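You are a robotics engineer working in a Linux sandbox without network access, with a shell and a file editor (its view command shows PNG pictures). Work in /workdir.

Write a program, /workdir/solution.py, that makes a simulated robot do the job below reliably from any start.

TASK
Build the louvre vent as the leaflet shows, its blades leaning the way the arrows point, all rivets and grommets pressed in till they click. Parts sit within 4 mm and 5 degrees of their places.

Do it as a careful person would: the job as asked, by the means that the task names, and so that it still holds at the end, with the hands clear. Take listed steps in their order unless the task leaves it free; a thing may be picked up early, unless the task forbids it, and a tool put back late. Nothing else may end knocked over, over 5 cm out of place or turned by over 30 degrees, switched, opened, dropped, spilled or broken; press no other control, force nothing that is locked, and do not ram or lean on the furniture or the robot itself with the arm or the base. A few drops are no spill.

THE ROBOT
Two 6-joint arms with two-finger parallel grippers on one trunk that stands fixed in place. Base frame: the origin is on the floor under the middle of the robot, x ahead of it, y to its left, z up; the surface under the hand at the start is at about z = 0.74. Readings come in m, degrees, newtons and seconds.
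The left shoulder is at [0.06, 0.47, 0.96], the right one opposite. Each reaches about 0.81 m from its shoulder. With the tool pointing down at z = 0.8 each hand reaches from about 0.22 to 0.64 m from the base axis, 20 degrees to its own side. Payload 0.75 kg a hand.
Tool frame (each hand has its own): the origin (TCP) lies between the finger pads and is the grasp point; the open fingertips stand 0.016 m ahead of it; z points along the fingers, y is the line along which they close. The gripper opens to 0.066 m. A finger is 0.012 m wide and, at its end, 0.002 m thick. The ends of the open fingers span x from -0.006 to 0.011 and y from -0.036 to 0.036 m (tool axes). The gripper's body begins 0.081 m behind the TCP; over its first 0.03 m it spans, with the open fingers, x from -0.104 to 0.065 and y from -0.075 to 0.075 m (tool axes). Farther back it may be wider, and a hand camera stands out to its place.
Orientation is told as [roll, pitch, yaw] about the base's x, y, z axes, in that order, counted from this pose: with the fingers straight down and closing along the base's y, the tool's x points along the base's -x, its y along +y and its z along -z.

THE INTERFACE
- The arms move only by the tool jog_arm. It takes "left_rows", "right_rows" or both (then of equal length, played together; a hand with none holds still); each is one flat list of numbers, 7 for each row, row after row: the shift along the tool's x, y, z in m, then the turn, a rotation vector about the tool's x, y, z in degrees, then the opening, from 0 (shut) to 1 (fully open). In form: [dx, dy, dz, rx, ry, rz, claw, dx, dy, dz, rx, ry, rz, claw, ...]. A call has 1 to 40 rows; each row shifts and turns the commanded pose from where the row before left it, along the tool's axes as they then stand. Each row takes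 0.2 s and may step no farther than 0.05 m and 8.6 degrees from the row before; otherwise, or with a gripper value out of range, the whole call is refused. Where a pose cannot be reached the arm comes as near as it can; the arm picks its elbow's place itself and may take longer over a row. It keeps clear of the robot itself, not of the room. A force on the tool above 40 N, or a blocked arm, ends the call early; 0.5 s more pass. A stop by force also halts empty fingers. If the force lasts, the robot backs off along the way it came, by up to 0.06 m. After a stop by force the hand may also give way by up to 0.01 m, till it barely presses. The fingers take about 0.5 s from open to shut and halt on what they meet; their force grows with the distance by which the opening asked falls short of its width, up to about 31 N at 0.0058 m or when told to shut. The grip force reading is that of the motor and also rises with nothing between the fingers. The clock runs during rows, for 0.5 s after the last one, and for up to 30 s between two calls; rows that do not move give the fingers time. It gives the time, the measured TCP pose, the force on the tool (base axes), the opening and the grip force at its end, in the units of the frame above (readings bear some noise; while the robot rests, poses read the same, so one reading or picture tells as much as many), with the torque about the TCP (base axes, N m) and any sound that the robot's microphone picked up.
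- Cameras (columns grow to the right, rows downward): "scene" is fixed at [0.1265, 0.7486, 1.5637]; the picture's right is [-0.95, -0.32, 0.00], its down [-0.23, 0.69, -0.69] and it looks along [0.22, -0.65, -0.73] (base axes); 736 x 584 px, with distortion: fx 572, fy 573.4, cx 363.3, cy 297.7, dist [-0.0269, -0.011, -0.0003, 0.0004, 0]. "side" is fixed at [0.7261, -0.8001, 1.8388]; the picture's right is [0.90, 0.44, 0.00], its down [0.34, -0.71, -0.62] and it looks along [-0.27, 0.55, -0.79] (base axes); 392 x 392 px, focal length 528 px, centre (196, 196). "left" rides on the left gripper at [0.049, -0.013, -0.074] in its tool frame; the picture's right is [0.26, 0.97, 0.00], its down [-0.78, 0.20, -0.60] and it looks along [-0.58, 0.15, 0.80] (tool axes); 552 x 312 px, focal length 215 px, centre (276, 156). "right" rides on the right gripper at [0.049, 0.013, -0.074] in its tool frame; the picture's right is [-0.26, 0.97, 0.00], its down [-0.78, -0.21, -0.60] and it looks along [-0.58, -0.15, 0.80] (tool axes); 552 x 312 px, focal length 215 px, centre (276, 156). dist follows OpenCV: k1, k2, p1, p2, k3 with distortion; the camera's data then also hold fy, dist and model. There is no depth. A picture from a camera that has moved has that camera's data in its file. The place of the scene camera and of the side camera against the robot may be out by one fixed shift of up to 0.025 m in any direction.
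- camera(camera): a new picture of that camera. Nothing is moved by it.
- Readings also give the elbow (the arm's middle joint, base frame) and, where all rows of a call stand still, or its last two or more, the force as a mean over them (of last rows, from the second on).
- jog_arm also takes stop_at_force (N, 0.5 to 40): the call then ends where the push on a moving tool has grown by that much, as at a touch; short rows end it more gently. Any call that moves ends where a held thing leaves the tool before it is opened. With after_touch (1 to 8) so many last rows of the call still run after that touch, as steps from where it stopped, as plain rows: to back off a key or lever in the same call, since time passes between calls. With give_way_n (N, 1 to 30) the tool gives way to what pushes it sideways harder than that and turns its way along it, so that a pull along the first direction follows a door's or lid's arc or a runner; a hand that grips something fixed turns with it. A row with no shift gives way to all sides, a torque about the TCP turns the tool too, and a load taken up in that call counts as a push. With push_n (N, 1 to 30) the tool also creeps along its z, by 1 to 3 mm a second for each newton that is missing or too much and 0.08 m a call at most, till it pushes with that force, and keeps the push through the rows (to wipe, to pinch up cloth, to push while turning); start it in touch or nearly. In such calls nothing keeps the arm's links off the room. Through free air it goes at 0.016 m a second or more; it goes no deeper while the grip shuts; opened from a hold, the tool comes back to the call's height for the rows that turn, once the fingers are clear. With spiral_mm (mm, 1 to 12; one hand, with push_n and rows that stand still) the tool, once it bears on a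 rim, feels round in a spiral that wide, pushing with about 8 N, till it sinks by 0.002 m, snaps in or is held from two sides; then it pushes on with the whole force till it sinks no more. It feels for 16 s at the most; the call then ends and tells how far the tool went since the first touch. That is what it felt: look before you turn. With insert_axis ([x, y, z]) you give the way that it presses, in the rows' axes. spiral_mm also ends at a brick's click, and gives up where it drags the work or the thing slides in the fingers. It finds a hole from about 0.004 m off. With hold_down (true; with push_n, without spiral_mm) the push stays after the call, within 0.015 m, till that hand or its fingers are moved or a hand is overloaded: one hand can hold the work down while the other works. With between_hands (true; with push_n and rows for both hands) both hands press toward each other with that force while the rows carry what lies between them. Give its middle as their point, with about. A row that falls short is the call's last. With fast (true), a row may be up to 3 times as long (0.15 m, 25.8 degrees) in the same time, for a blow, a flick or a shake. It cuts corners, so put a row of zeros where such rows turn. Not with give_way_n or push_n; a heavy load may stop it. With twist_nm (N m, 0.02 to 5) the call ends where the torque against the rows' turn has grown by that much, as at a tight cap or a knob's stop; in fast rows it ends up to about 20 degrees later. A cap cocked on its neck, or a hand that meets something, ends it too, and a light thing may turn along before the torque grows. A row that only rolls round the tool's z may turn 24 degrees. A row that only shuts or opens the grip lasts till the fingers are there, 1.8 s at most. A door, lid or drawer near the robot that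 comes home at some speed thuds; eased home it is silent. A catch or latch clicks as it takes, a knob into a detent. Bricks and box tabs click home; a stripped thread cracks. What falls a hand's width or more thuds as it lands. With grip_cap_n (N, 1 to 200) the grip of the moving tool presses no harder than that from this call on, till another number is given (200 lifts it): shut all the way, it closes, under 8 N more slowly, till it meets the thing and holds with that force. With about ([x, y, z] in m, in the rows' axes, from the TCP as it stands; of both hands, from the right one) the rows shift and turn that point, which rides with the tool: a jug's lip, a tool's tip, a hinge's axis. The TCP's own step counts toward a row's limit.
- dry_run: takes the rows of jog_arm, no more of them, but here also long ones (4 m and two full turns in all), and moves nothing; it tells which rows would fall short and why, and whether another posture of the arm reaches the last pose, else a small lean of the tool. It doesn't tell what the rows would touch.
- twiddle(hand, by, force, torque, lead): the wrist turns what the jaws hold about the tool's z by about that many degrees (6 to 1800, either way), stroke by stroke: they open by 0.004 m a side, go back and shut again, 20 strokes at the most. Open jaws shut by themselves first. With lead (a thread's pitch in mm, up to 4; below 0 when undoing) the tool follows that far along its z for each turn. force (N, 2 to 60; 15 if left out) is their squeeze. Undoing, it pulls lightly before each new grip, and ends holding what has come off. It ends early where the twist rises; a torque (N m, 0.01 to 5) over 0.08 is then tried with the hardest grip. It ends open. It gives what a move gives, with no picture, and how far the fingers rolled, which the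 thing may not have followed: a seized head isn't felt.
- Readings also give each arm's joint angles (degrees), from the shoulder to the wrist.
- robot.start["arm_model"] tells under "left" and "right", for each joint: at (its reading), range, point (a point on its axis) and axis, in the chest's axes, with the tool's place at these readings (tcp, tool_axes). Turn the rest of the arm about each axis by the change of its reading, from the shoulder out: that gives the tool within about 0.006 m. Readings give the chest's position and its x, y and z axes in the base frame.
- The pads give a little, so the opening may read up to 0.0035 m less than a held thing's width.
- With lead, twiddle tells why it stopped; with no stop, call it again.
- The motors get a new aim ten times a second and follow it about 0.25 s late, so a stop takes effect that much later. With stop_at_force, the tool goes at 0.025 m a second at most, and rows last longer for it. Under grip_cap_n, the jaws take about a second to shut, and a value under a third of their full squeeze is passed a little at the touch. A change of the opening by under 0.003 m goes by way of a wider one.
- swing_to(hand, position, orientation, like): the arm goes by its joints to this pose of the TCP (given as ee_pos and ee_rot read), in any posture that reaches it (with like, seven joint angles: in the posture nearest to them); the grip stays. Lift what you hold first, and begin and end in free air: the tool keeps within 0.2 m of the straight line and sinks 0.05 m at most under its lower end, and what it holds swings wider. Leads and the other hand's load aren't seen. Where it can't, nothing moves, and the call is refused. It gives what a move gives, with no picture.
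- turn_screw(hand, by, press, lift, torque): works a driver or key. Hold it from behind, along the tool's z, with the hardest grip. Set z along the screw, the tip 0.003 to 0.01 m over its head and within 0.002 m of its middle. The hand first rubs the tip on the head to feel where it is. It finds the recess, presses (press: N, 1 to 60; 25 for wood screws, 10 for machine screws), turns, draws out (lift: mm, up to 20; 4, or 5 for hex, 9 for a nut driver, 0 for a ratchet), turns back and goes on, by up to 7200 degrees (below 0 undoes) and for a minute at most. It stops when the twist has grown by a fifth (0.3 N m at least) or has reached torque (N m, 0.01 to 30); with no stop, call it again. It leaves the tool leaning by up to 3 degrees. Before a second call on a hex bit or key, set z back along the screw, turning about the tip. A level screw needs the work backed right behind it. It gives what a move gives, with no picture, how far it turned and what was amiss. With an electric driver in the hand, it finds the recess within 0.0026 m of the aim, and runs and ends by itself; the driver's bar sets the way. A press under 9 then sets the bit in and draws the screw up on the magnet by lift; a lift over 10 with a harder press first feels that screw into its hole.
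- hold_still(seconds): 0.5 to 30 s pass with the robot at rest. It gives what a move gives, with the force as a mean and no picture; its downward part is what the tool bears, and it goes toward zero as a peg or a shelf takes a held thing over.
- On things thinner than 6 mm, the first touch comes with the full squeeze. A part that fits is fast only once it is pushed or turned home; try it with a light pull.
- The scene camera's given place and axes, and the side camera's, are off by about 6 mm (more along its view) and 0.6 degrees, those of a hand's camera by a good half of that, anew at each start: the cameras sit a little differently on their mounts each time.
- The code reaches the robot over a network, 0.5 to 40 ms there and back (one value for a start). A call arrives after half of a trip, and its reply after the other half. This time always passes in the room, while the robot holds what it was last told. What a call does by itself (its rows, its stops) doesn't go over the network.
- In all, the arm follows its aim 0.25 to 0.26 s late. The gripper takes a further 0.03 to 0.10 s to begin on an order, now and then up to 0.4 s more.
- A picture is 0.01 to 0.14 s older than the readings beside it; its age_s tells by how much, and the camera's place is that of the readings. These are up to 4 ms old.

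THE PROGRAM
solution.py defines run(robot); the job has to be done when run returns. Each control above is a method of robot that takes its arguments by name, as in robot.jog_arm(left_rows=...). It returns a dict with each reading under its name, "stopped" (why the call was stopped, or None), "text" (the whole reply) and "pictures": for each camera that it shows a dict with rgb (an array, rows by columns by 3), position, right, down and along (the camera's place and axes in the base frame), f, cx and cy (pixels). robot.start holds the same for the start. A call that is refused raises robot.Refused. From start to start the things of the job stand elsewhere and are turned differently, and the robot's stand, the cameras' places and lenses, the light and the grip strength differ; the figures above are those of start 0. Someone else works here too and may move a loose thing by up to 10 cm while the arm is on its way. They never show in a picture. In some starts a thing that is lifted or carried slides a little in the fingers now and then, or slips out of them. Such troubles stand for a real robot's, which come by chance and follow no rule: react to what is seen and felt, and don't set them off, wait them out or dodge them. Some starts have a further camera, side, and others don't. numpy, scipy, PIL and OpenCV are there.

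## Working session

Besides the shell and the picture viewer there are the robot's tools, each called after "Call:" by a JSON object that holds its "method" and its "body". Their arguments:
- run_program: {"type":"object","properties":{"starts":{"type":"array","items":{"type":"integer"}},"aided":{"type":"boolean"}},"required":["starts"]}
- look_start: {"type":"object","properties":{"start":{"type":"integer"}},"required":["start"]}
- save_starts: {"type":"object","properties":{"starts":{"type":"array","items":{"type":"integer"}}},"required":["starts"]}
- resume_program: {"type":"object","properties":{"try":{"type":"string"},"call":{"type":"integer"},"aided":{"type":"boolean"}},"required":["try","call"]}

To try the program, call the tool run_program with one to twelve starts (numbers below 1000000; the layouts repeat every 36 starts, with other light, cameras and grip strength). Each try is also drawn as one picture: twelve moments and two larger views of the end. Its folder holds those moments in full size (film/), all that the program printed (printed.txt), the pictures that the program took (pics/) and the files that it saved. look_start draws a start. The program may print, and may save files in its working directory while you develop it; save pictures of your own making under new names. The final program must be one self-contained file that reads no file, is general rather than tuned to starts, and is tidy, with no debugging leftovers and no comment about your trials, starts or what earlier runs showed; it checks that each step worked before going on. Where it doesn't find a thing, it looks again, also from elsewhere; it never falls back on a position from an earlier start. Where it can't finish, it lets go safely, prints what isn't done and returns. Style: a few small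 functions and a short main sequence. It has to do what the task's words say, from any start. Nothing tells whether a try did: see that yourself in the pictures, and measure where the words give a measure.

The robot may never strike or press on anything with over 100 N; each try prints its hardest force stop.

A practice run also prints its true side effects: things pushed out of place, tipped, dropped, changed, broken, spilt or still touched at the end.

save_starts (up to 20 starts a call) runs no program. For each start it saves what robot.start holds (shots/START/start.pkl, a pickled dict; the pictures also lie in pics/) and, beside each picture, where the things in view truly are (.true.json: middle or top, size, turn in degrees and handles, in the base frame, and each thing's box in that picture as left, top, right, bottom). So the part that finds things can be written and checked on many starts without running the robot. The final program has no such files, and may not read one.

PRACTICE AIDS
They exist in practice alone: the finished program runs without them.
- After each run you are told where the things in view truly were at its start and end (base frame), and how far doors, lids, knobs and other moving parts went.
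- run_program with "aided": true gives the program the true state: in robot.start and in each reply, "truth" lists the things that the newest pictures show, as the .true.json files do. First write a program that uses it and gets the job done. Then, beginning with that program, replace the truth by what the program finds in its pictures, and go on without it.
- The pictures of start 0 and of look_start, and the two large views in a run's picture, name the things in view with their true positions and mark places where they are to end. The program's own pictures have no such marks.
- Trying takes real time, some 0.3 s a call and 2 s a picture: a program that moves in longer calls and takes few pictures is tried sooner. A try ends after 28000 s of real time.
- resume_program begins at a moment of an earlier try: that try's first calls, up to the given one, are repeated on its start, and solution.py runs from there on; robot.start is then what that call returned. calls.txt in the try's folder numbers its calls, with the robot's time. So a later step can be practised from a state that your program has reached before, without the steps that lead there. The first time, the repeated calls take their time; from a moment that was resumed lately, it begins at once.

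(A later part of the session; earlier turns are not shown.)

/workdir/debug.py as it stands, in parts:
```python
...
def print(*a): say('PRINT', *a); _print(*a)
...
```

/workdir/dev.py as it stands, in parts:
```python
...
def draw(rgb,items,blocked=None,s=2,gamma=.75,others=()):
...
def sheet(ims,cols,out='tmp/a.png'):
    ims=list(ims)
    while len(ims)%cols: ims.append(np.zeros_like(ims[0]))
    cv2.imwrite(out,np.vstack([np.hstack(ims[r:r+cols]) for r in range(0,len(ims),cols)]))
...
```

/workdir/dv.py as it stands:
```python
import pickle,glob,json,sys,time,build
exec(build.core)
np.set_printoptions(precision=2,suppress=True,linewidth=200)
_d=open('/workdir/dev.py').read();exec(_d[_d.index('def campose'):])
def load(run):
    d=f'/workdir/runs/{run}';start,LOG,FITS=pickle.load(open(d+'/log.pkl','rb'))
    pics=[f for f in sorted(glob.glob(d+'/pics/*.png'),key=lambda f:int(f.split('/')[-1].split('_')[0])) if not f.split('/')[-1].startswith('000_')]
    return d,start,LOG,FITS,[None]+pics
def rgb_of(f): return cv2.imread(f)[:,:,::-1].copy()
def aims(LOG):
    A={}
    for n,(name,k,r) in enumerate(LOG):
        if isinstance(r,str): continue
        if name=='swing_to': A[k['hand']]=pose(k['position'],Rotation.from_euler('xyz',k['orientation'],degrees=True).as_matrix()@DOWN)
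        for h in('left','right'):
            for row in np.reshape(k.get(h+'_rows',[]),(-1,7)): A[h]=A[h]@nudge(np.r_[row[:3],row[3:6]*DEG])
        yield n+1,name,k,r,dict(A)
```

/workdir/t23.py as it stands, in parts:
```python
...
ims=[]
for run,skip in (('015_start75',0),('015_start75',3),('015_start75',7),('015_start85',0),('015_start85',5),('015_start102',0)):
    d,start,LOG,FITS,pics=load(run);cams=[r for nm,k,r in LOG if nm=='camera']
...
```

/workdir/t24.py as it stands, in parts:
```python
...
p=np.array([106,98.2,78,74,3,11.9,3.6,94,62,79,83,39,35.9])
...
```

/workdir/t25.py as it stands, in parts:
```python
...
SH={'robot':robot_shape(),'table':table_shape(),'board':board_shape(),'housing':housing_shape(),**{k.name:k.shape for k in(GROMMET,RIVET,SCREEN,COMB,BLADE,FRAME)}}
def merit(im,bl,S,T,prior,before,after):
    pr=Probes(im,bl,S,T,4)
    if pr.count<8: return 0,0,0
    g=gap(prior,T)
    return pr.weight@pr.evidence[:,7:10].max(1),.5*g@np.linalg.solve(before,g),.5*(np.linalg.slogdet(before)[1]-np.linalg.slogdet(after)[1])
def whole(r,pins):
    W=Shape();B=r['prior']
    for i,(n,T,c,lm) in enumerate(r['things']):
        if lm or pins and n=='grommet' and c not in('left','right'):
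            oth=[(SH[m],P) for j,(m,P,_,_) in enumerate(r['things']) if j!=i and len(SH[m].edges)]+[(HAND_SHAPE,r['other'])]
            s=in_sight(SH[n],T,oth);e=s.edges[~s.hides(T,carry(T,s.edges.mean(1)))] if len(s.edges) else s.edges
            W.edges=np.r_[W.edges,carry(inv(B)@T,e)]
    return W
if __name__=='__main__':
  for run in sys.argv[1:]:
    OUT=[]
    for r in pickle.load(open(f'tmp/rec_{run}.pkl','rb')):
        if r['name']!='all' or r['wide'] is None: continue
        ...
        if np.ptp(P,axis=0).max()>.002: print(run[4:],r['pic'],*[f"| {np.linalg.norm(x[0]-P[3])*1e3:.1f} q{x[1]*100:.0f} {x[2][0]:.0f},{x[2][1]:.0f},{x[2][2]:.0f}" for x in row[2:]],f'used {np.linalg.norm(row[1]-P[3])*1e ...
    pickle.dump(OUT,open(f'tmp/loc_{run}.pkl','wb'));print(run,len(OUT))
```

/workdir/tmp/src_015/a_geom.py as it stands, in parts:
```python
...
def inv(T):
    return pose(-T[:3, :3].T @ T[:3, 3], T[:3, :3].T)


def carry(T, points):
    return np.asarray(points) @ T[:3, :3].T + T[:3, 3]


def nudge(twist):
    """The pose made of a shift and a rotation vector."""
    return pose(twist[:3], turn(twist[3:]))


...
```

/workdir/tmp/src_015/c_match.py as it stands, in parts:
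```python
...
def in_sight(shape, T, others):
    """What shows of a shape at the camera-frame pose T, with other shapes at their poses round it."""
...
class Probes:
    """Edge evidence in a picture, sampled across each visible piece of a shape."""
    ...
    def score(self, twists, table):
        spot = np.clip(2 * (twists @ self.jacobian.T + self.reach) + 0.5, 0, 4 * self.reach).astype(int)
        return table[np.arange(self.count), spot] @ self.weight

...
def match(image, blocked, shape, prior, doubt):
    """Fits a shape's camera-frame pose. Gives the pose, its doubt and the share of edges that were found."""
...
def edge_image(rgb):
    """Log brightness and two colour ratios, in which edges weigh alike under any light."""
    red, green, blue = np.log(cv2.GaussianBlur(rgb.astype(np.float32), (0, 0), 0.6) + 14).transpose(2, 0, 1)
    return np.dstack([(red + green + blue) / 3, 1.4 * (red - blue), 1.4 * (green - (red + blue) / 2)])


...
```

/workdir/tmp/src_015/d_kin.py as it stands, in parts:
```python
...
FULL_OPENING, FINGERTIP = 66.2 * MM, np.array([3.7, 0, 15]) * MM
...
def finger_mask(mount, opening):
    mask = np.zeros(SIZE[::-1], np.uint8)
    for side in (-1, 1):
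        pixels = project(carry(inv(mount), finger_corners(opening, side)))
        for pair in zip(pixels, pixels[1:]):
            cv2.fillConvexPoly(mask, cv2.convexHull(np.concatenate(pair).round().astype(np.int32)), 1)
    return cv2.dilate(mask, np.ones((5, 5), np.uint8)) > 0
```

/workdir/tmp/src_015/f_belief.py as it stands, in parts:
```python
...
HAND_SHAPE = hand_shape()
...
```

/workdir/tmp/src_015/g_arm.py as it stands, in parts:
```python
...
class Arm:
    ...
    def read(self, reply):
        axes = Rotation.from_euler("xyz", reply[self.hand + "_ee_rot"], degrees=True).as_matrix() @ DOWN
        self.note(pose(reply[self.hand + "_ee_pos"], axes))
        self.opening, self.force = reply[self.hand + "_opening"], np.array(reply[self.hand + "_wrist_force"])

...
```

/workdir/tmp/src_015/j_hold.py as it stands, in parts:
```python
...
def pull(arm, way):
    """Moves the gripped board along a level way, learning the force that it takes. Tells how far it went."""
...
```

```bash
cd /workdir; export OMP_NUM_THREADS=1 OPENBLAS_NUM_THREADS=1; timeout 400 python3 t25.py 015_start97; cat > t26.py <<'E'
exec(open('t25.py').read().split("if __name__")[0])
ims=[]
for a in sys.argv[1:]:
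    run,n=a.split(':');n=int(n)
    r=[r for r in pickle.load(open(f'tmp/rec_{run}.pkl','rb')) if r['pic']==n and r['name']=='all'][0];row=[x for x in pickle.load(open(f'tmp/loc_{run}.pkl','rb')) if x[0]==n][0]
    print(a,[(x[0].round(4),round(x[1],2)) for x in row[2:]])
    im=draw(rgb_of(r['file']),[(whole(r,1),row[5][3])],finger_mask(r['mount'],r['opening']),s=1.7,gamma=.7);cv2.putText(im,a,(3,14),0,.5,(0,255,255));ims.append(im)
sheet(ims,2)
E
python3 t26.py 015_start91:132 015_start91:133 015_start97:44 015_start74:63
```

```text
start97 44 | 4.3 q69 53,1,12 | 4.8 q69 52,0,16 | 0.1 q67 75,0,14 | 0.0 q67 75,0,18 used 4.2
start97 63 | 0.7 q63 89,1,12 | 0.6 q62 93,0,16 | 2.4 q64 94,0,13 | 0.0 q62 93,0,16 used 0.9
015_start97 74
015_start91:132 [(array([-0.2 ,  0.26,  0.04]), np.float64(0.69)), (array([-0.2 ,  0.26,  0.04]), np.float64(0.69)), (array([-0.2 ,  0.26,  0.04]), np.float64(0.61)), (array([-0.2 ,  0.26,  0.04]), np.float64(0.62))]
015_start91:133 [(array([-0.2 ,  0.26,  0.01]), np.float64(0.62)), (array([-0.2 ,  0.26,  0.01]), np.float64(0.63)), (array([-0.2 ,  0.26,  0.01]), np.float64(0.57)), (array([-0.2 ,  0.26,  0.01]), np.float64(0.57))]
015_start97:44 [(array([-0.21,  0.21,  0.05]), np.float64(0.69)), (array([-0.21,  0.21,  0.05]), np.float64(0.69)), (array([-0.21,  0.21,  0.05]), np.float64(0.67)), (array([-0.21,  0.21,  0.05]), np.float64(0.67))]
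015_start74:63 [(array([-0.17,  0.36,  0.02]), np.float64(0.6)), (array([-0.18,  0.36,  0.01]), np.float64(0.66)), (array([-0.17,  0.36,  0.02]), np.float64(0.47)), (array([-0.18,  0.36,  0.02]), np.float64(0.68))]
```

View /workdir/tmp/a.png

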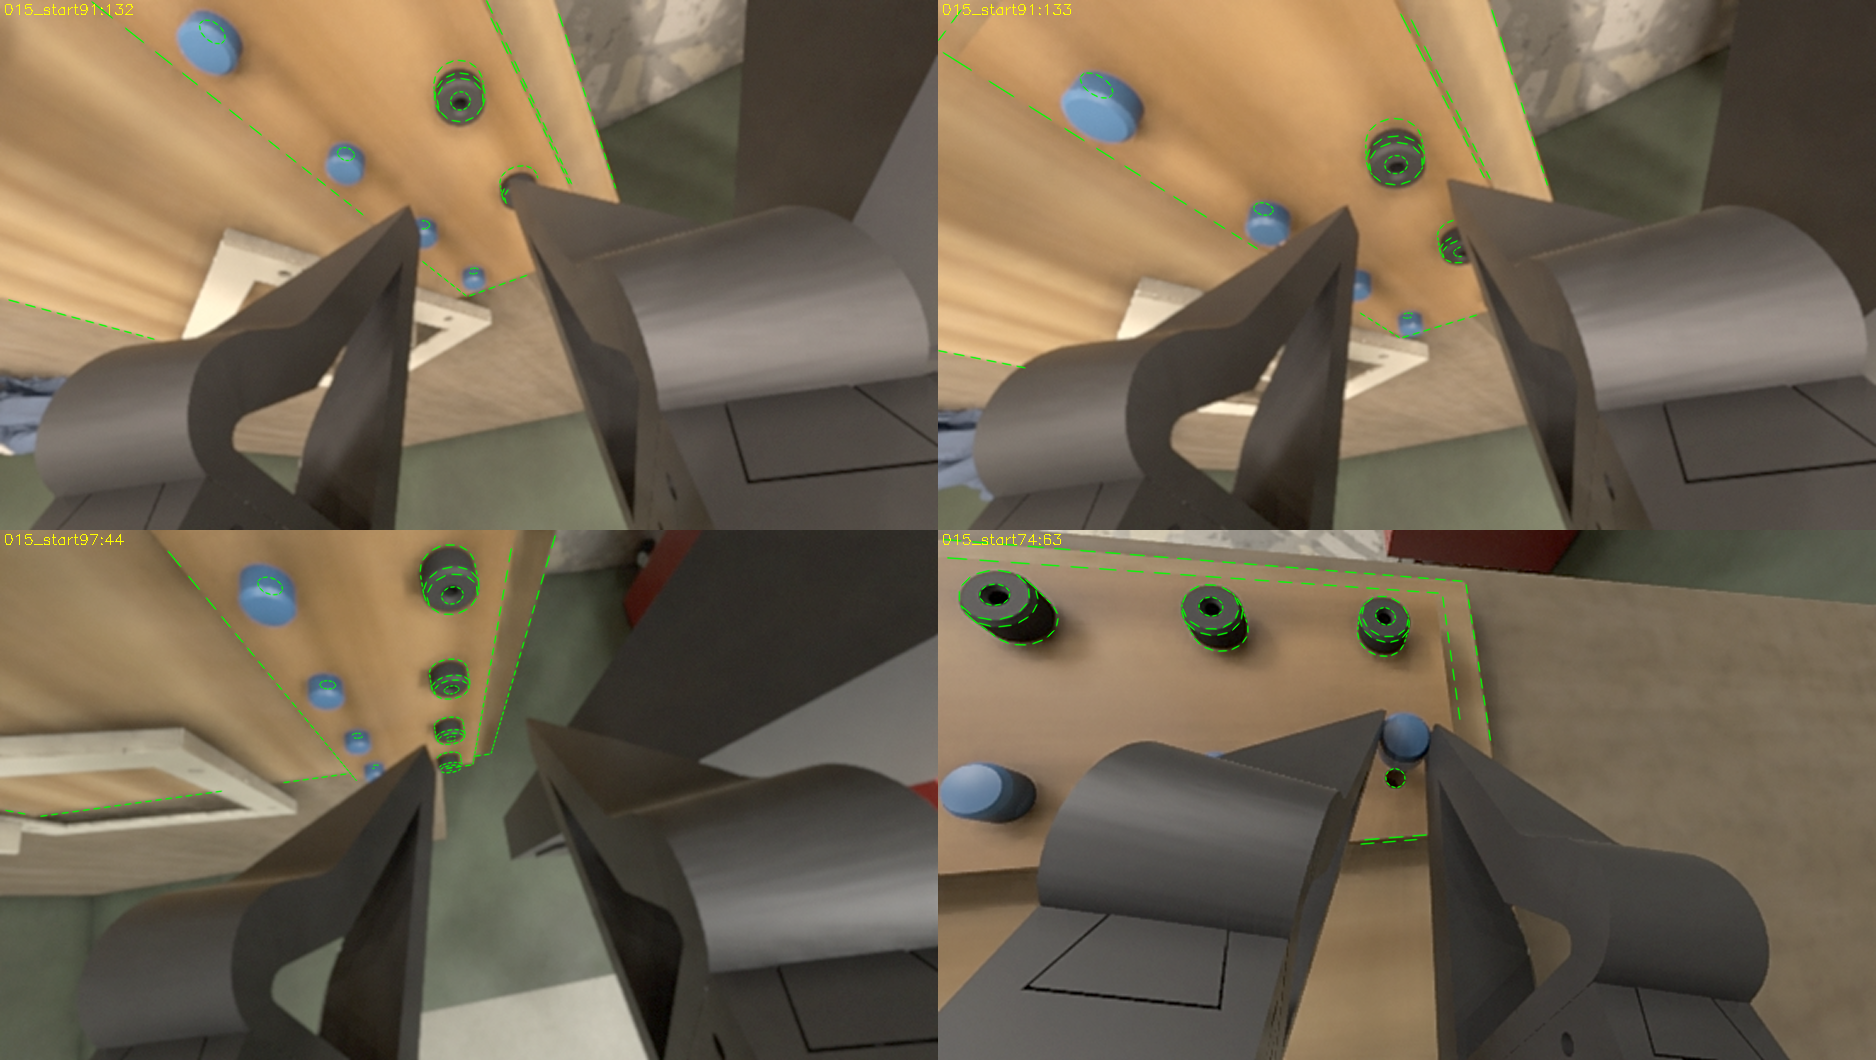

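```bash
cd /workdir; export OMP_NUM_THREADS=1 OPENBLAS_NUM_THREADS=1; cat tmp/r1.txt; cat > t27.py <<'E'
exec(open('t25.py').read().split("if __name__")[0])
_rng=np.random.default_rng
REC=pickle.load(open('tmp/rec_015_start91.pkl','rb'))
for n in(132,133):
  for r in [r for r in REC if r['pic']==n]:
    im,bl=edge_image(rgb_of(r['file'])),finger_mask(r['mount'],r['opening']);tip=carry(inv(r['mount']),FINGERTIP+.03*Z)
    S=whole(r,1) if r['name']=='all' else in_sight(SH[r['name']],r['prior'],[])
    for D in('tight','flexed'):
        out=[]
        for seed in range(8):
            np.random.default_rng=lambda s:_rng(seed)
            t=time.time();T,after,q=match(im,bl,S,r['prior'],r[D]);m=merit(im,bl,S,T,r['prior'],r[D],after)
            out.append(f"{(carry(inv(T),tip)-carry(inv(r['prior']),tip))[1]*1e3:.1f}:q{q*100:.0f},{m[0]:.0f},{m[1]:.0f}")
        print(n,r['name'],D,*out,round(time.time()-t,2))
E
python3 t27.py
```

```text
015_start74 374 of 374 193 241
015_start91 542 of 542 241 355
015_start97 267 of 267 135 186
132 all tight 1.2:q61,55,1 1.0:q61,56,1 0.9:q61,56,1 1.3:q62,53,1 0.9:q61,56,1 1.1:q61,55,1 1.1:q62,54,1 -1.0:q64,61,1 0.1
132 all flexed 1.0:q61,56,0 1.0:q62,54,0 1.0:q62,54,0 0.7:q61,55,0 1.0:q61,54,0 1.2:q62,54,0 1.0:q61,55,0 1.1:q61,56,0 0.11
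132 grommet tight -1.7:q52,3,2 -1.7:q52,4,2 -1.7:q52,3,2 -1.7:q52,4,2 -1.7:q52,4,2 -0.7:q45,-1,0 -1.7:q52,4,2 -1.7:q52,4,2 0.03
132 grommet flexed -1.4:q53,5,0 -1.5:q53,4,0 -1.4:q53,5,0 -5.2:q64,18,2 -1.5:q53,5,0 -1.4:q53,5,0 -1.5:q53,5,0 -5.1:q64,17,2 0.04
133 all tight 0.4:q57,35,0 0.4:q56,35,0 0.4:q57,36,0 0.4:q57,36,0 0.3:q56,35,0 0.3:q56,36,0 0.4:q57,36,0 0.3:q56,35,0 0.08
133 all flexed 0.4:q57,37,0 0.6:q58,38,0 0.5:q57,36,0 0.3:q56,35,0 0.5:q57,37,0 0.2:q56,34,0 0.5:q57,36,0 0.5:q57,37,0 0.1
133 grommet tight -0.3:q46,-1,0 -0.3:q46,-1,0 -0.3:q46,-1,0 -0.3:q46,-1,0 -0.3:q46,-1,0 -0.3:q46,-1,0 -0.3:q46,-1,0 -0.3:q46,-1,0 0.03
133 grommet flexed -4.4:q65,21,2 -4.5:q65,21,2 -4.5:q66,21,2 -4.6:q65,21,2 -4.5:q66,21,2 -4.5:q65,21,2 -4.5:q65,21,2 -4.5:q66,21,2 0.04
```

```bash
cd /workdir; export OMP_NUM_THREADS=1 OPENBLAS_NUM_THREADS=1; cat tmp/r1.txt; cat > t28.py <<'E'
# benchmark of searches
exec(open('t25.py').read().split("if __name__")[0])
import collections,os
rng=np.random.default_rng(1)
def cases():
    C=[]
    for run in('015_start91','015_start102','015_start74','015_start97'):
        REC=pickle.load(open(f'tmp/rec_{run}.pkl','rb'))
        for name,k in(('all',14),('grommet',8),('rivet',8),('blade',40),('comb',20),('screen',10),('frame',15)):
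            R=[r for r in REC if r['name']==name and r['ok'] and (name!='all' or r['wide'] is not None)]
            for i in rng.permutation(len(R))[:k]:
                r=R[i];r=dict(r,prior=r['prior']);D=r['wide'] if r['wide'] is not None else r['flexed']
                if name=='all': S=whole(r,1)
                else:
                    me=min((j for j,t in enumerate(r['things']) if t[0]==name),key=lambda j:np.abs(r['things'][j][1]-r['prior']).max())
                    S=in_sight(SH[name],r['post'],[(SH[m],P) for j,(m,P,_,_) in enumerate(r['things']) if j!=me and len(SH[m].edges)]+[(HAND_SHAPE,r['other'])])
                for rep in range(2): C.append((name,r['file'],finger_mask(r['mount'],r['opening']),S,r['post']@nudge(np.linalg.cholesky(D)@rng.standard_normal(6)),D,r['post']))
    return C
C=cases();old=Probes.search
def swarm_with(blurs,first=2500,keep=50,kids=14,prior0=1):
    def search(self,start,doubt,random):
        root,stiffness=np.linalg.cholesky(doubt),np.linalg.inv(doubt);sight=(self.jacobian.T*self.weight)@self.jacobian/self.weight.sum();ends=[]
        for share in blurs:
            swarm,blur=random.standard_normal((first,6))@root.T,self.reach*share
            while True:
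                blur=max(blur,.45);table=cv2.GaussianBlur(cv2.dilate(self.evidence,np.ones((1,2*int(blur)+1))),(0,0),blur+.3,sigmaY=1e-3)
                m=.3*self.score(swarm,table)-.5*(swarm@stiffness*swarm).sum(1)*(1 if blur<.5 else prior0);o=np.argsort(-m);best=swarm[o[:keep]]
                if blur<.5: ends.append((m[o[0]],best[0]));break
                step=np.linalg.cholesky(np.linalg.inv(4*stiffness+3*sight/blur**2))
                swarm,blur=np.r_[best,np.repeat(best,kids,0)+random.standard_normal((keep*kids,6))@step.T],blur*.72
        return max(ends,key=lambda e:e[0])[1]
    return search
def climbers(share=.12,first=2000,cut=.6,least=30,rate=.75,prior0=.3):
    def search(self,start,doubt,random):
        stiffness=np.linalg.inv(doubt);swarm=random.standard_normal((first,6))@np.linalg.cholesky(doubt).T;blur=max(self.reach*share,1.)
        across=np.arange(4*self.reach+1)/2-self.reach;odds=np.exp(self.evidence)*(self.evidence>0);rows=np.arange(self.count);W=self.jacobian.T*self.weight
        while True:
            smooth=lambda a:cv2.GaussianBlur(a,(0,0),2*blur,sigmaY=1e-3,borderType=cv2.BORDER_CONSTANT)
            mass=smooth(odds);pull=(smooth(odds*across)-mass*across)/(mass+.15/blur);table=np.log(.4+mass*blur)
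            gain=np.linalg.solve(stiffness*blur**2*4+W@self.jacobian*.6,W)
            spots=lambda:np.clip(2*(swarm@self.jacobian.T+self.reach)+.5,0,4*self.reach).astype(int)
            swarm=swarm+pull[rows,spots()]@gain.T
            m=.3*table[rows,spots()]@self.weight-.5*(swarm@stiffness*swarm).sum(1)*(1 if blur<.6 else prior0)
            swarm=swarm[np.argsort(-m)[:max(least,int(len(swarm)*cut))]]
            if blur<.6: return swarm[0]
            blur*=rate
    return search
V=eval(sys.argv[1]);R=collections.defaultdict(list);TT=collections.Counter()
for name,file,bl,S,prior,D,post in C:
    im=edge_image(rgb_of(file));row=[]
    for k,v in V.items():
        Probes.search=v;t=time.process_time();T,after,q=match(im,bl,S,prior,D);TT[k]+=time.process_time()-t;m=merit(im,bl,S,T,prior,D,after);row.append(m[0]-m[1]/.3)
    m=merit(im,bl,S,post,prior,D,D);top=max(row+[m[0]-m[1]/.3]);R[name].append([top-x>5+.08*abs(top) for x in row])
print(list(V),[round(TT[k]/len(C),3) for k in V])
for k,v in R.items(): print(k,len(v),np.sum(v,0))
E
timeout 580 python3 t28.py "dict(old=old,three=swarm_with((.2,.1,.05)),weak=swarm_with((.2,),prior0=.2),fine=swarm_with((.1,),prior0=.3,first=4000,keep=100,kids=10),climb=climbers())"
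```

```text
015_start74 374 of 374 193 241
015_start91 542 of 542 241 355
015_start97 267 of 267 135 186
['old', 'three', 'weak', 'fine', 'climb'] [0.076, 0.128, 0.075, 0.082, 0.086]
all 112 [5 4 3 4 1]
grommet 34 [4 4 0 4 7]
rivet 64 [1 3 1 3 3]
frame 42 [1 1 1 0 1]
blade 80 [1 2 3 1 5]
comb 40 [0 0 0 0 0]
screen 20 [3 1 2 5 3]
```

```bash
cd /workdir; export OMP_NUM_THREADS=1 OPENBLAS_NUM_THREADS=1; sed -i 's/for rep in range(2)/for rep in range(3)/' t28.py; timeout 580 python3 t28.py "dict(old=old,zero=swarm_with((.2,),prior0=.05),big=swarm_with((.2,),prior0=.2,first=5000,keep=200,kids=6),two=swarm_with((.2,.1),prior0=.2),mid=swarm_with((.14,),prior0=.2,first=6000,keep=250,kids=6))"; cat tmp/r1.txt
```

```text
['old', 'zero', 'big', 'two', 'mid'] [0.076, 0.074, 0.108, 0.103, 0.114]
all 168 [ 7  9 10  8  9]
grommet 51 [2 3 3 2 3]
rivet 96 [5 6 2 3 3]
frame 63 [2 2 2 2 3]
blade 120 [4 5 2 2 1]
comb 60 [1 1 1 1 2]
screen 30 [5 7 2 6 4]
015_start74 374 of 374 193 241
015_start91 542 of 542 241 355
015_start97 267 of 267 135 186
015_start75 1078 of 1078 1300 563
```

```bash
cd /workdir; export OMP_NUM_THREADS=1 OPENBLAS_NUM_THREADS=1; cat tmp/r1.txt; cat > t29.py <<'E'
exec(open('dv.py').read())
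import re
for run in sorted(glob.glob('runs/01[45]_start*')):
    d,start,LOG,FITS,pics=load(run[5:]);out=[];prev=None;kind='';marks={}
    for l in open(d+'/log.txt'):
        if l.startswith('next_move'): kind=l.split('] ')[1].split()[0];st='a'
        if l.startswith('thumb'): st='T'
        m=re.match(r'  ! call (\d+).*heard.*snap',l)
        if m:
            n=int(m.group(1));r=LOG[n-1][2];h='left' if 'left_rows' in LOG[n-1][1] else 'right';p=LOG[n-2][2]
            out.append(f"{kind[0]}{st}{p[h+'_wrist_force'][2]:.0f}>{r[h+'_wrist_force'][2]:.0f}")
    print(run[5:],*out)
E
python3 t29.py; python3 t24.py 015_start75 015_start102 | tail -2
```

```text
015_start74 374 of 374 193 241
015_start91 542 of 542 241 355
015_start97 267 of 267 135 186
015_start75 1078 of 1078 1300 563
015_start80 934 of 934 1120 330
014_start0 ga5>5 ga6>8 ga4>8 ga3>4 ra3>10 ra1>3 ra0>7 ra2>7
014_start13 ga3>5 ga2>4 gT-0>10 ga5>8 ra1>9 ra5>9 ra4>10 ra2>13
014_start2 ga2>5 ga6>5 gT0>9 gT-1>8
014_start22 ga3>9 ga3>7 ga5>5 ga15>8 ra-1>15 ra2>6 ra2>10 ra5>16
014_start26 ga3>8 ga4>9 ga4>12 ga5>7 gT-1>12 rT-1>12 ra-1>8 ra1>5 ra3>10
014_start3
014_start34 ga3>5 gT-2>14 ga4>5 ga3>8 gT0>12 ga6>9
014_start47
014_start6 ga3>5 ga3>13 ga2>4 gT-0>15
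014_start61 ga4>3 gT-0>8 ga4>12 ga4>8 ga4>5
014_start66 ga4>6 ga4>9 ga3>12 ga2>3 ra3>11 ra4>2 ra3>12 ra5>14
014_start8 ga5>9 gT-1>11 ga3>6 ga11>14 gT0>7 gT-0>11
015_start102 ga12>16 gT-0>12 gT-1>11 ga3>9 ga2>10 ra2>4 ra2>5 ra0>2
015_start74
015_start75 ga2>4 ga4>9 gT-1>6 gT-0>16
015_start78 ga16>6 gT-0>10 ga5>6 ga1>10 ga3>7 ra2>7 ra2>5 ra10>14 ra3>11
015_start80 ga5>8 ga6>8 ga2>4 ga6>11 ra3>4 ra5>9 ra1>3 ra4>2
015_start82 ga12>16 gT0>9 ga2>5 ga2>6 ga2>7 ra4>8 ra6>-6 ra3>10 ra4>9 ra3>6
015_start83 gT-0>9 ga3>13 ga3>2 gT0>15 ga3>10 ra4>5 ra2>4 ra4>6 ra4>11
015_start85 ga8>10 ga5>6 ga0>9 ga4>9 ra-2>5 ra4>12 ra4>6 ra2>8
015_start86 gT0>13 ga4>5 ga3>6 gT-1>10 ga4>13 gT-2>13 rT-0>7 ra2>8 ra4>4 ra5>11
015_start91 gT-1>12
015_start97
015_start98 ga13>15 ga13>16 ga6>3 ga2>7
0.719 {'ox': 106.0, 'oy': 97.95, 'ix': 78.15, 'iy': 73.95, 't': 2.19, 'h': 11.37, 'r': 3.44, 'hx': 93.67, 'hy': 61.73, 't0': 78.42, 't1': 82.51, 'ty': 37.13, 'th': 36.18}
[0.01 0.07 0.04 0.06 0.05 0.08 0.05 0.08 0.09 0.06 0.08 0.07 0.06]
```

```bash
cd /workdir && wc -l src/*.py debug.py && ls && cat src/a_geom.py src/c_match.py
```

```text
   77 src/a_geom.py
  175 src/c_match.py
   85 src/d_kin.py
  135 src/e_shapes.py
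  170 src/f_belief.py
  163 src/g_arm.py
  118 src/h_cell.py
  156 src/i_find.py
  370 src/j_hold.py
  106 src/k_main.py
  102 debug.py
 1657 total
P.pkl
arm0.py
ba0.pkl
ba0.py
ba1.py
blk.sh
body.py
build.py
cams34.pkl
cl.py
crop.py
debug.py
dev.py
dims.py
dv.py
ed.py
fake.py
fing.py
geo.py
kin.py
lg.sh
loc6.pkl
model0.py
mont.py
offl.py
pics
replay.py
runs
sh.py
shots
show.py
solution.py
src
start0
summ.py
t.py
t1.py
t10.py
t11.py
t12.py
t13.py
t14.py
t15.py
t16.py
t17.py
t18.py
t19.py
t2.py
t20.py
t21.py
t22.py
t23.py
t24.py
t25.py
t26.py
t27.py
t28.py
t29.py
t3.py
t4.py
t5.py
t6.py
t7.py
t8.py
t9.py
tmp
tr.py
truth.py
v34
zoom.py
import itertools
from collections import Counter, namedtuple

import cv2
import numpy as np
from scipy.spatial.transform import Rotation

MM = 1e-3
DEG = np.pi / 180
X, Y, Z = np.eye(3)
SIGNS = list(itertools.product((-1, 1), repeat=2))


# ---------------------------------------------------------------- poses

def unit(v):
    return np.asarray(v, float) / np.linalg.norm(v)


def turn(vector):
    return Rotation.from_rotvec(vector).as_matrix()


def pose(place=(0, 0, 0), axes=np.eye(3)):
    T = np.eye(4)
    T[:3, :3], T[:3, 3] = axes, place
    return T


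def shift(x=0.0, y=0.0, z=0.0):
    return pose((x, y, z))


def spin(axis, degrees):
    return pose(axes=turn(np.asarray(axis) * degrees * DEG))


def inv(T):
    return pose(-T[:3, :3].T @ T[:3, 3], T[:3, :3].T)


def carry(T, points):
    return np.asarray(points) @ T[:3, :3].T + T[:3, 3]


def nudge(twist):
    """The pose made of a shift and a rotation vector."""
    return pose(twist[:3], turn(twist[3:]))


def gap(A, B):
    """The shift and rotation vector that lead from pose A to pose B, in A's axes."""
    D = inv(A) @ B
    return np.r_[D[:3, 3], Rotation.from_matrix(D[:3, :3]).as_rotvec()]


def adjoint(T):
    """Takes a small twist from the frame T into the frame that T is given in."""
    R = T[:3, :3]
    return np.block([[R, np.cross(T[:3, 3], R.T).T], [np.zeros((3, 3)), R]])


def moved_doubt(T, doubt):
    return adjoint(T) @ doubt @ adjoint(T).T


def doubt_of(mm, degrees):
    """A pose's covariance from its spreads along and about the axes."""
    return np.diag(np.r_[np.ones(3) * mm * MM, np.ones(3) * degrees * DEG] ** 2)


def heading(v):
    return np.arctan2(v[1], v[0]) / DEG


def wrap(degrees, period=360):
    return (degrees + period / 2) % period - period / 2


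# ---------------------------------------------------------------- matching outlines to pictures

FOCAL, CENTRE, SIZE = 215.3, np.array([275.5, 155.5]), (552, 312)


def project(points):
    return FOCAL * points[..., :2] / np.maximum(points[..., 2:], 1e-3) + CENTRE


class Shape:
    """A rigid thing: the short straight pieces of its edges, and boxes that hide what is behind them."""

    def __init__(self):
        self.edges, self.boxes = np.zeros((0, 2, 3)), np.zeros((0, 2, 3))

    def path(self, points, closed=False, piece=8):
        points = np.array(points, float)
        for a, b in zip(points, np.roll(points, -1, 0) if closed else points[1:]):
            cuts = np.linspace(a, b, int(np.linalg.norm(b - a) / piece) + 2) * MM
            self.edges = np.r_[self.edges, np.stack([cuts[:-1], cuts[1:]], 1)]
        return self

    def rect(self, xs, ys, z):
        return self.path([(xs[i], ys[j], z) for i, j in ((0, 0), (0, 1), (1, 1), (1, 0))], closed=True)

    def ring(self, x, y, z, radius):
        angles = np.arange(10) * np.pi / 5
        return self.path([(x + 1.04 * radius * np.cos(a), y + 1.04 * radius * np.sin(a), z) for a in angles], closed=True)

    def solid(self, xs, ys, zs):
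        self.boxes = np.r_[self.boxes, [np.sort([xs, ys, zs]).T * MM]]
        return self

    def block(self, xs, ys, zs):
        for x, y in itertools.product(xs, ys):
            self.path([(x, y, zs[0]), (x, y, zs[1])])
        return self.rect(xs, ys, zs[0]).rect(xs, ys, zs[1]).solid(xs, ys, zs)

    def seen_from(self, eye):
        return self

    def surface(self):
        """Points along the edges of the shape's boxes."""
        shares = [share for share in itertools.product(np.linspace(0, 1, 5), repeat=3) if np.isin(share, (0, 1)).sum() > 1]
        return np.concatenate([low + np.array(shares) * (high - low) for low, high in self.boxes])

    def distance(self, points):
        """How far the nearest of these points lies from the shape's boxes."""
        outside = np.maximum(self.boxes[:, 0] - points[:, None], points[:, None] - self.boxes[:, 1])
        return (np.linalg.norm(np.maximum(outside, 0), axis=2) + np.minimum(outside.max(2), 0)).min()

    def hides(self, T, points):
        """Which camera-frame points lie behind this shape at the camera-frame pose T."""
        if not len(self.boxes) or not len(points):
            return np.zeros(len(points), bool)
        eye = inv(T)[:3, 3]
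        rays = (carry(inv(T), points) - eye + 1e-12)[:, None]
        a, b = (self.boxes[:, 0] + 1e-4 - eye) / rays, (self.boxes[:, 1] - 1e-4 - eye) / rays
        enter, leave = np.minimum(a, b).max(2), np.maximum(a, b).min(2)
        return ((enter < leave) & (leave > 0) & (enter < 0.992)).any(1)


def in_sight(shape, T, others):
    """What shows of a shape at the camera-frame pose T, with other shapes at their poses round it."""
    outline, seen = shape.seen_from(inv(T)[:3, 3]), Shape()
    middles = carry(T, outline.edges.mean(1))
    keep = np.flatnonzero((np.abs(project(middles) - CENTRE) < CENTRE + 50).all(1))
    for other, place in others:
        keep = keep[~other.hides(place, middles[keep])]
    seen.edges, seen.boxes = outline.edges[keep], outline.boxes
    return seen


class Probes:
    """Edge evidence in a picture, sampled across each visible piece of a shape."""

    def __init__(self, image, blocked, shape, T, reach):
        ends = carry(T, shape.edges)
        middle = ends.mean(1)
        pixel, along = project(middle), np.diff(project(ends), axis=1)[:, 0]
        length = np.linalg.norm(along, axis=1)
        keep = np.flatnonzero((ends[..., 2].min(1) > 0.015) & (length > 1.5) & (pixel > 1).all(1) & (pixel < np.subtract(SIZE, 2)).all(1))
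        keep = keep[~blocked[tuple(pixel[keep].round().astype(int).T[::-1])]]
        keep = keep[~shape.hides(T, middle[keep])]
        self.index, self.reach, self.count = keep, reach, len(keep)
        if not self.count:
            return
        self.pixel, middle, along, length = pixel[keep], middle[keep], along[keep], length[keep]
        self.normal = along[:, ::-1] * [1, -1] / length[:, None]
        self.weight = np.minimum(1, length / 10)
        slope = FOCAL / middle[:, 2:] * np.c_[self.normal, -(self.normal * middle[:, :2]).sum(1) / middle[:, 2]] @ T[:3, :3]
        self.jacobian = np.c_[slope, np.cross(shape.edges[keep].mean(1), slope)]
        self.evidence = self.sample(image, blocked, along)

    def sample(self, image, blocked, along):
        """Log odds of an edge at each half pixel across each piece."""
        across = np.arange(-2 * self.reach - 1, 2 * self.reach + 2) / 2
        grid = (self.pixel[:, None, None] + np.linspace(-0.4, 0.4, 5)[:, None, None] * along[:, None, None]
                + across[:, None] * self.normal[:, None, None]).astype(np.float32).reshape(-1, len(across), 2)
        strips = cv2.remap(image, grid, None, cv2.INTER_CUBIC, borderMode=cv2.BORDER_REPLICATE).reshape(self.count, 5, -1, 3).mean(1)
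        unseen = cv2.remap(blocked.view(np.uint8), grid[2::5], None, cv2.INTER_NEAREST, borderValue=1)[:, 1:-1] > 0
        strength = np.linalg.norm(strips[:, 2:] - strips[:, :-2], axis=2)
        nearby = cv2.dilate(strength, np.ones((1, 5)))
        odds = np.minimum(strength / 0.03, 6) ** 1.5 * (strength / (nearby + 1e-6)) ** 4
        return np.where(unseen, 0, np.log((0.3 + odds) / (0.6 + cv2.blur(odds, (41, 1), borderType=cv2.BORDER_REFLECT))))

    def score(self, twists, table):
        spot = np.clip(2 * (twists @ self.jacobian.T + self.reach) + 0.5, 0, 4 * self.reach).astype(int)
        return table[np.arange(self.count), spot] @ self.weight

    def search(self, start, doubt, random):
        """The twist, within its doubt, that lays most pieces on edges: a swarm that narrows step by step."""
        root, stiffness = np.linalg.cholesky(doubt), np.linalg.inv(doubt)
        sight = (self.jacobian.T * self.weight) @ self.jacobian / self.weight.sum()
        swarm, blur = start + random.standard_normal((2500, 6)) @ root.T, self.reach / 5
        while True:
            width = 2 * int(blur) + 1
            table = cv2.GaussianBlur(cv2.dilate(self.evidence, np.ones((1, width))), (0, 0), blur + 0.3, sigmaY=1e-3)
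            merit = 0.3 * self.score(swarm, table) - 0.5 * ((swarm - start) @ stiffness * (swarm - start)).sum(1)
            best = swarm[np.argsort(-merit)[:50]]
            if blur < 0.5:
                return best[0]
            step = np.linalg.cholesky(np.linalg.inv(4 * stiffness + 3 * sight / blur ** 2))
            swarm, blur = np.r_[best, np.repeat(best, 14, 0) + random.standard_normal((700, 6)) @ step.T], blur * 0.72

    def nearest_edges(self):
        """For each piece, the offset of the edge next to it and how far to trust it."""
        across = np.arange(-2 * self.reach, 2 * self.reach + 1) / 2
        belief = np.exp(self.evidence - 0.5 * (across / 1.0) ** 2) * (self.evidence > 0)
        peak = across[belief.argmax(1)]
        belief = belief * (np.abs(across - peak[:, None]) < 1.1)
        total = belief.sum(1)
        return belief @ across / (total + 1e-9), self.weight * total / (total + 2)


def match(image, blocked, shape, prior, doubt):
    """Fits a shape's camera-frame pose. Gives the pose, its doubt and the share of edges that were found."""
    T, left, random = prior, doubt + doubt_of(0.01, 0.01), np.random.default_rng(0)
    doubt = left
    for round_ in range(5):
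        probes = Probes(image, blocked, shape, T, 4)
        if probes.count < 8:
            return prior, doubt, 0.0
        if round_ < 2:
            spread = np.sqrt(np.percentile((probes.jacobian @ left * probes.jacobian).sum(1), 70))
            probes = Probes(image, blocked, shape, T, int(np.clip(3 * spread + 2, 4, 45)))
            T, left = T @ nudge(probes.search(np.zeros(6), left, random)), left / 9 + doubt_of(0.2, 0.05)
            continue
        offset, trust = probes.nearest_edges()
        weighted, stiffness = probes.jacobian.T * trust, np.linalg.inv(doubt)
        left = np.linalg.inv(stiffness + weighted @ probes.jacobian)
        T = T @ nudge(left @ (weighted @ offset + stiffness @ gap(T, prior)))
    return T, left, trust.sum() / (probes.weight.sum() + 1.5 + len(shape.edges) / 200)


def edge_image(rgb):
    """Log brightness and two colour ratios, in which edges weigh alike under any light."""
    red, green, blue = np.log(cv2.GaussianBlur(rgb.astype(np.float32), (0, 0), 0.6) + 14).transpose(2, 0, 1)
    return np.dstack([(red + green + blue) / 3, 1.4 * (red - blue), 1.4 * (green - (red + blue) / 2)])


def sweep(image, blocked, shape, poses):
    """Scores many camera-frame poses by how well the shape's edges run along those of the picture."""
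    slope = cv2.Sobel(image, -1, 1, 0) + 1j * cv2.Sobel(image, -1, 0, 1)
    field = np.where(blocked, 0, (slope ** 2).sum(2) / ((np.abs(slope) ** 2).sum(2) + 0.3 ** 2))
    field = np.pad(cv2.GaussianBlur(field.real, (0, 0), 2) + 1j * cv2.GaussianBlur(field.imag, (0, 0), 2), 1)
    edges, scores = shape.edges[::len(shape.edges) // 150 + 1].astype(np.float32), []
    for batch in np.array_split(poses.astype(np.float32), len(poses) // 2000 + 1):
        ends = project((edges.reshape(-1, 3) @ batch[:, :3, :3].transpose(0, 2, 1) + batch[:, None, :3, 3]).reshape(len(batch), -1, 2, 3))
        column, row = np.clip(ends.mean(2) + 1.5, 0, np.add(SIZE, 1)).astype(int).transpose(2, 0, 1)
        along = (ends[:, :, 1] - ends[:, :, 0]) @ [1, -1j] + 1e-9
        scores.append(-(field[row, column] * (along / np.abs(along)) ** 2).real.mean(1))
    return np.concatenate(scores)
```

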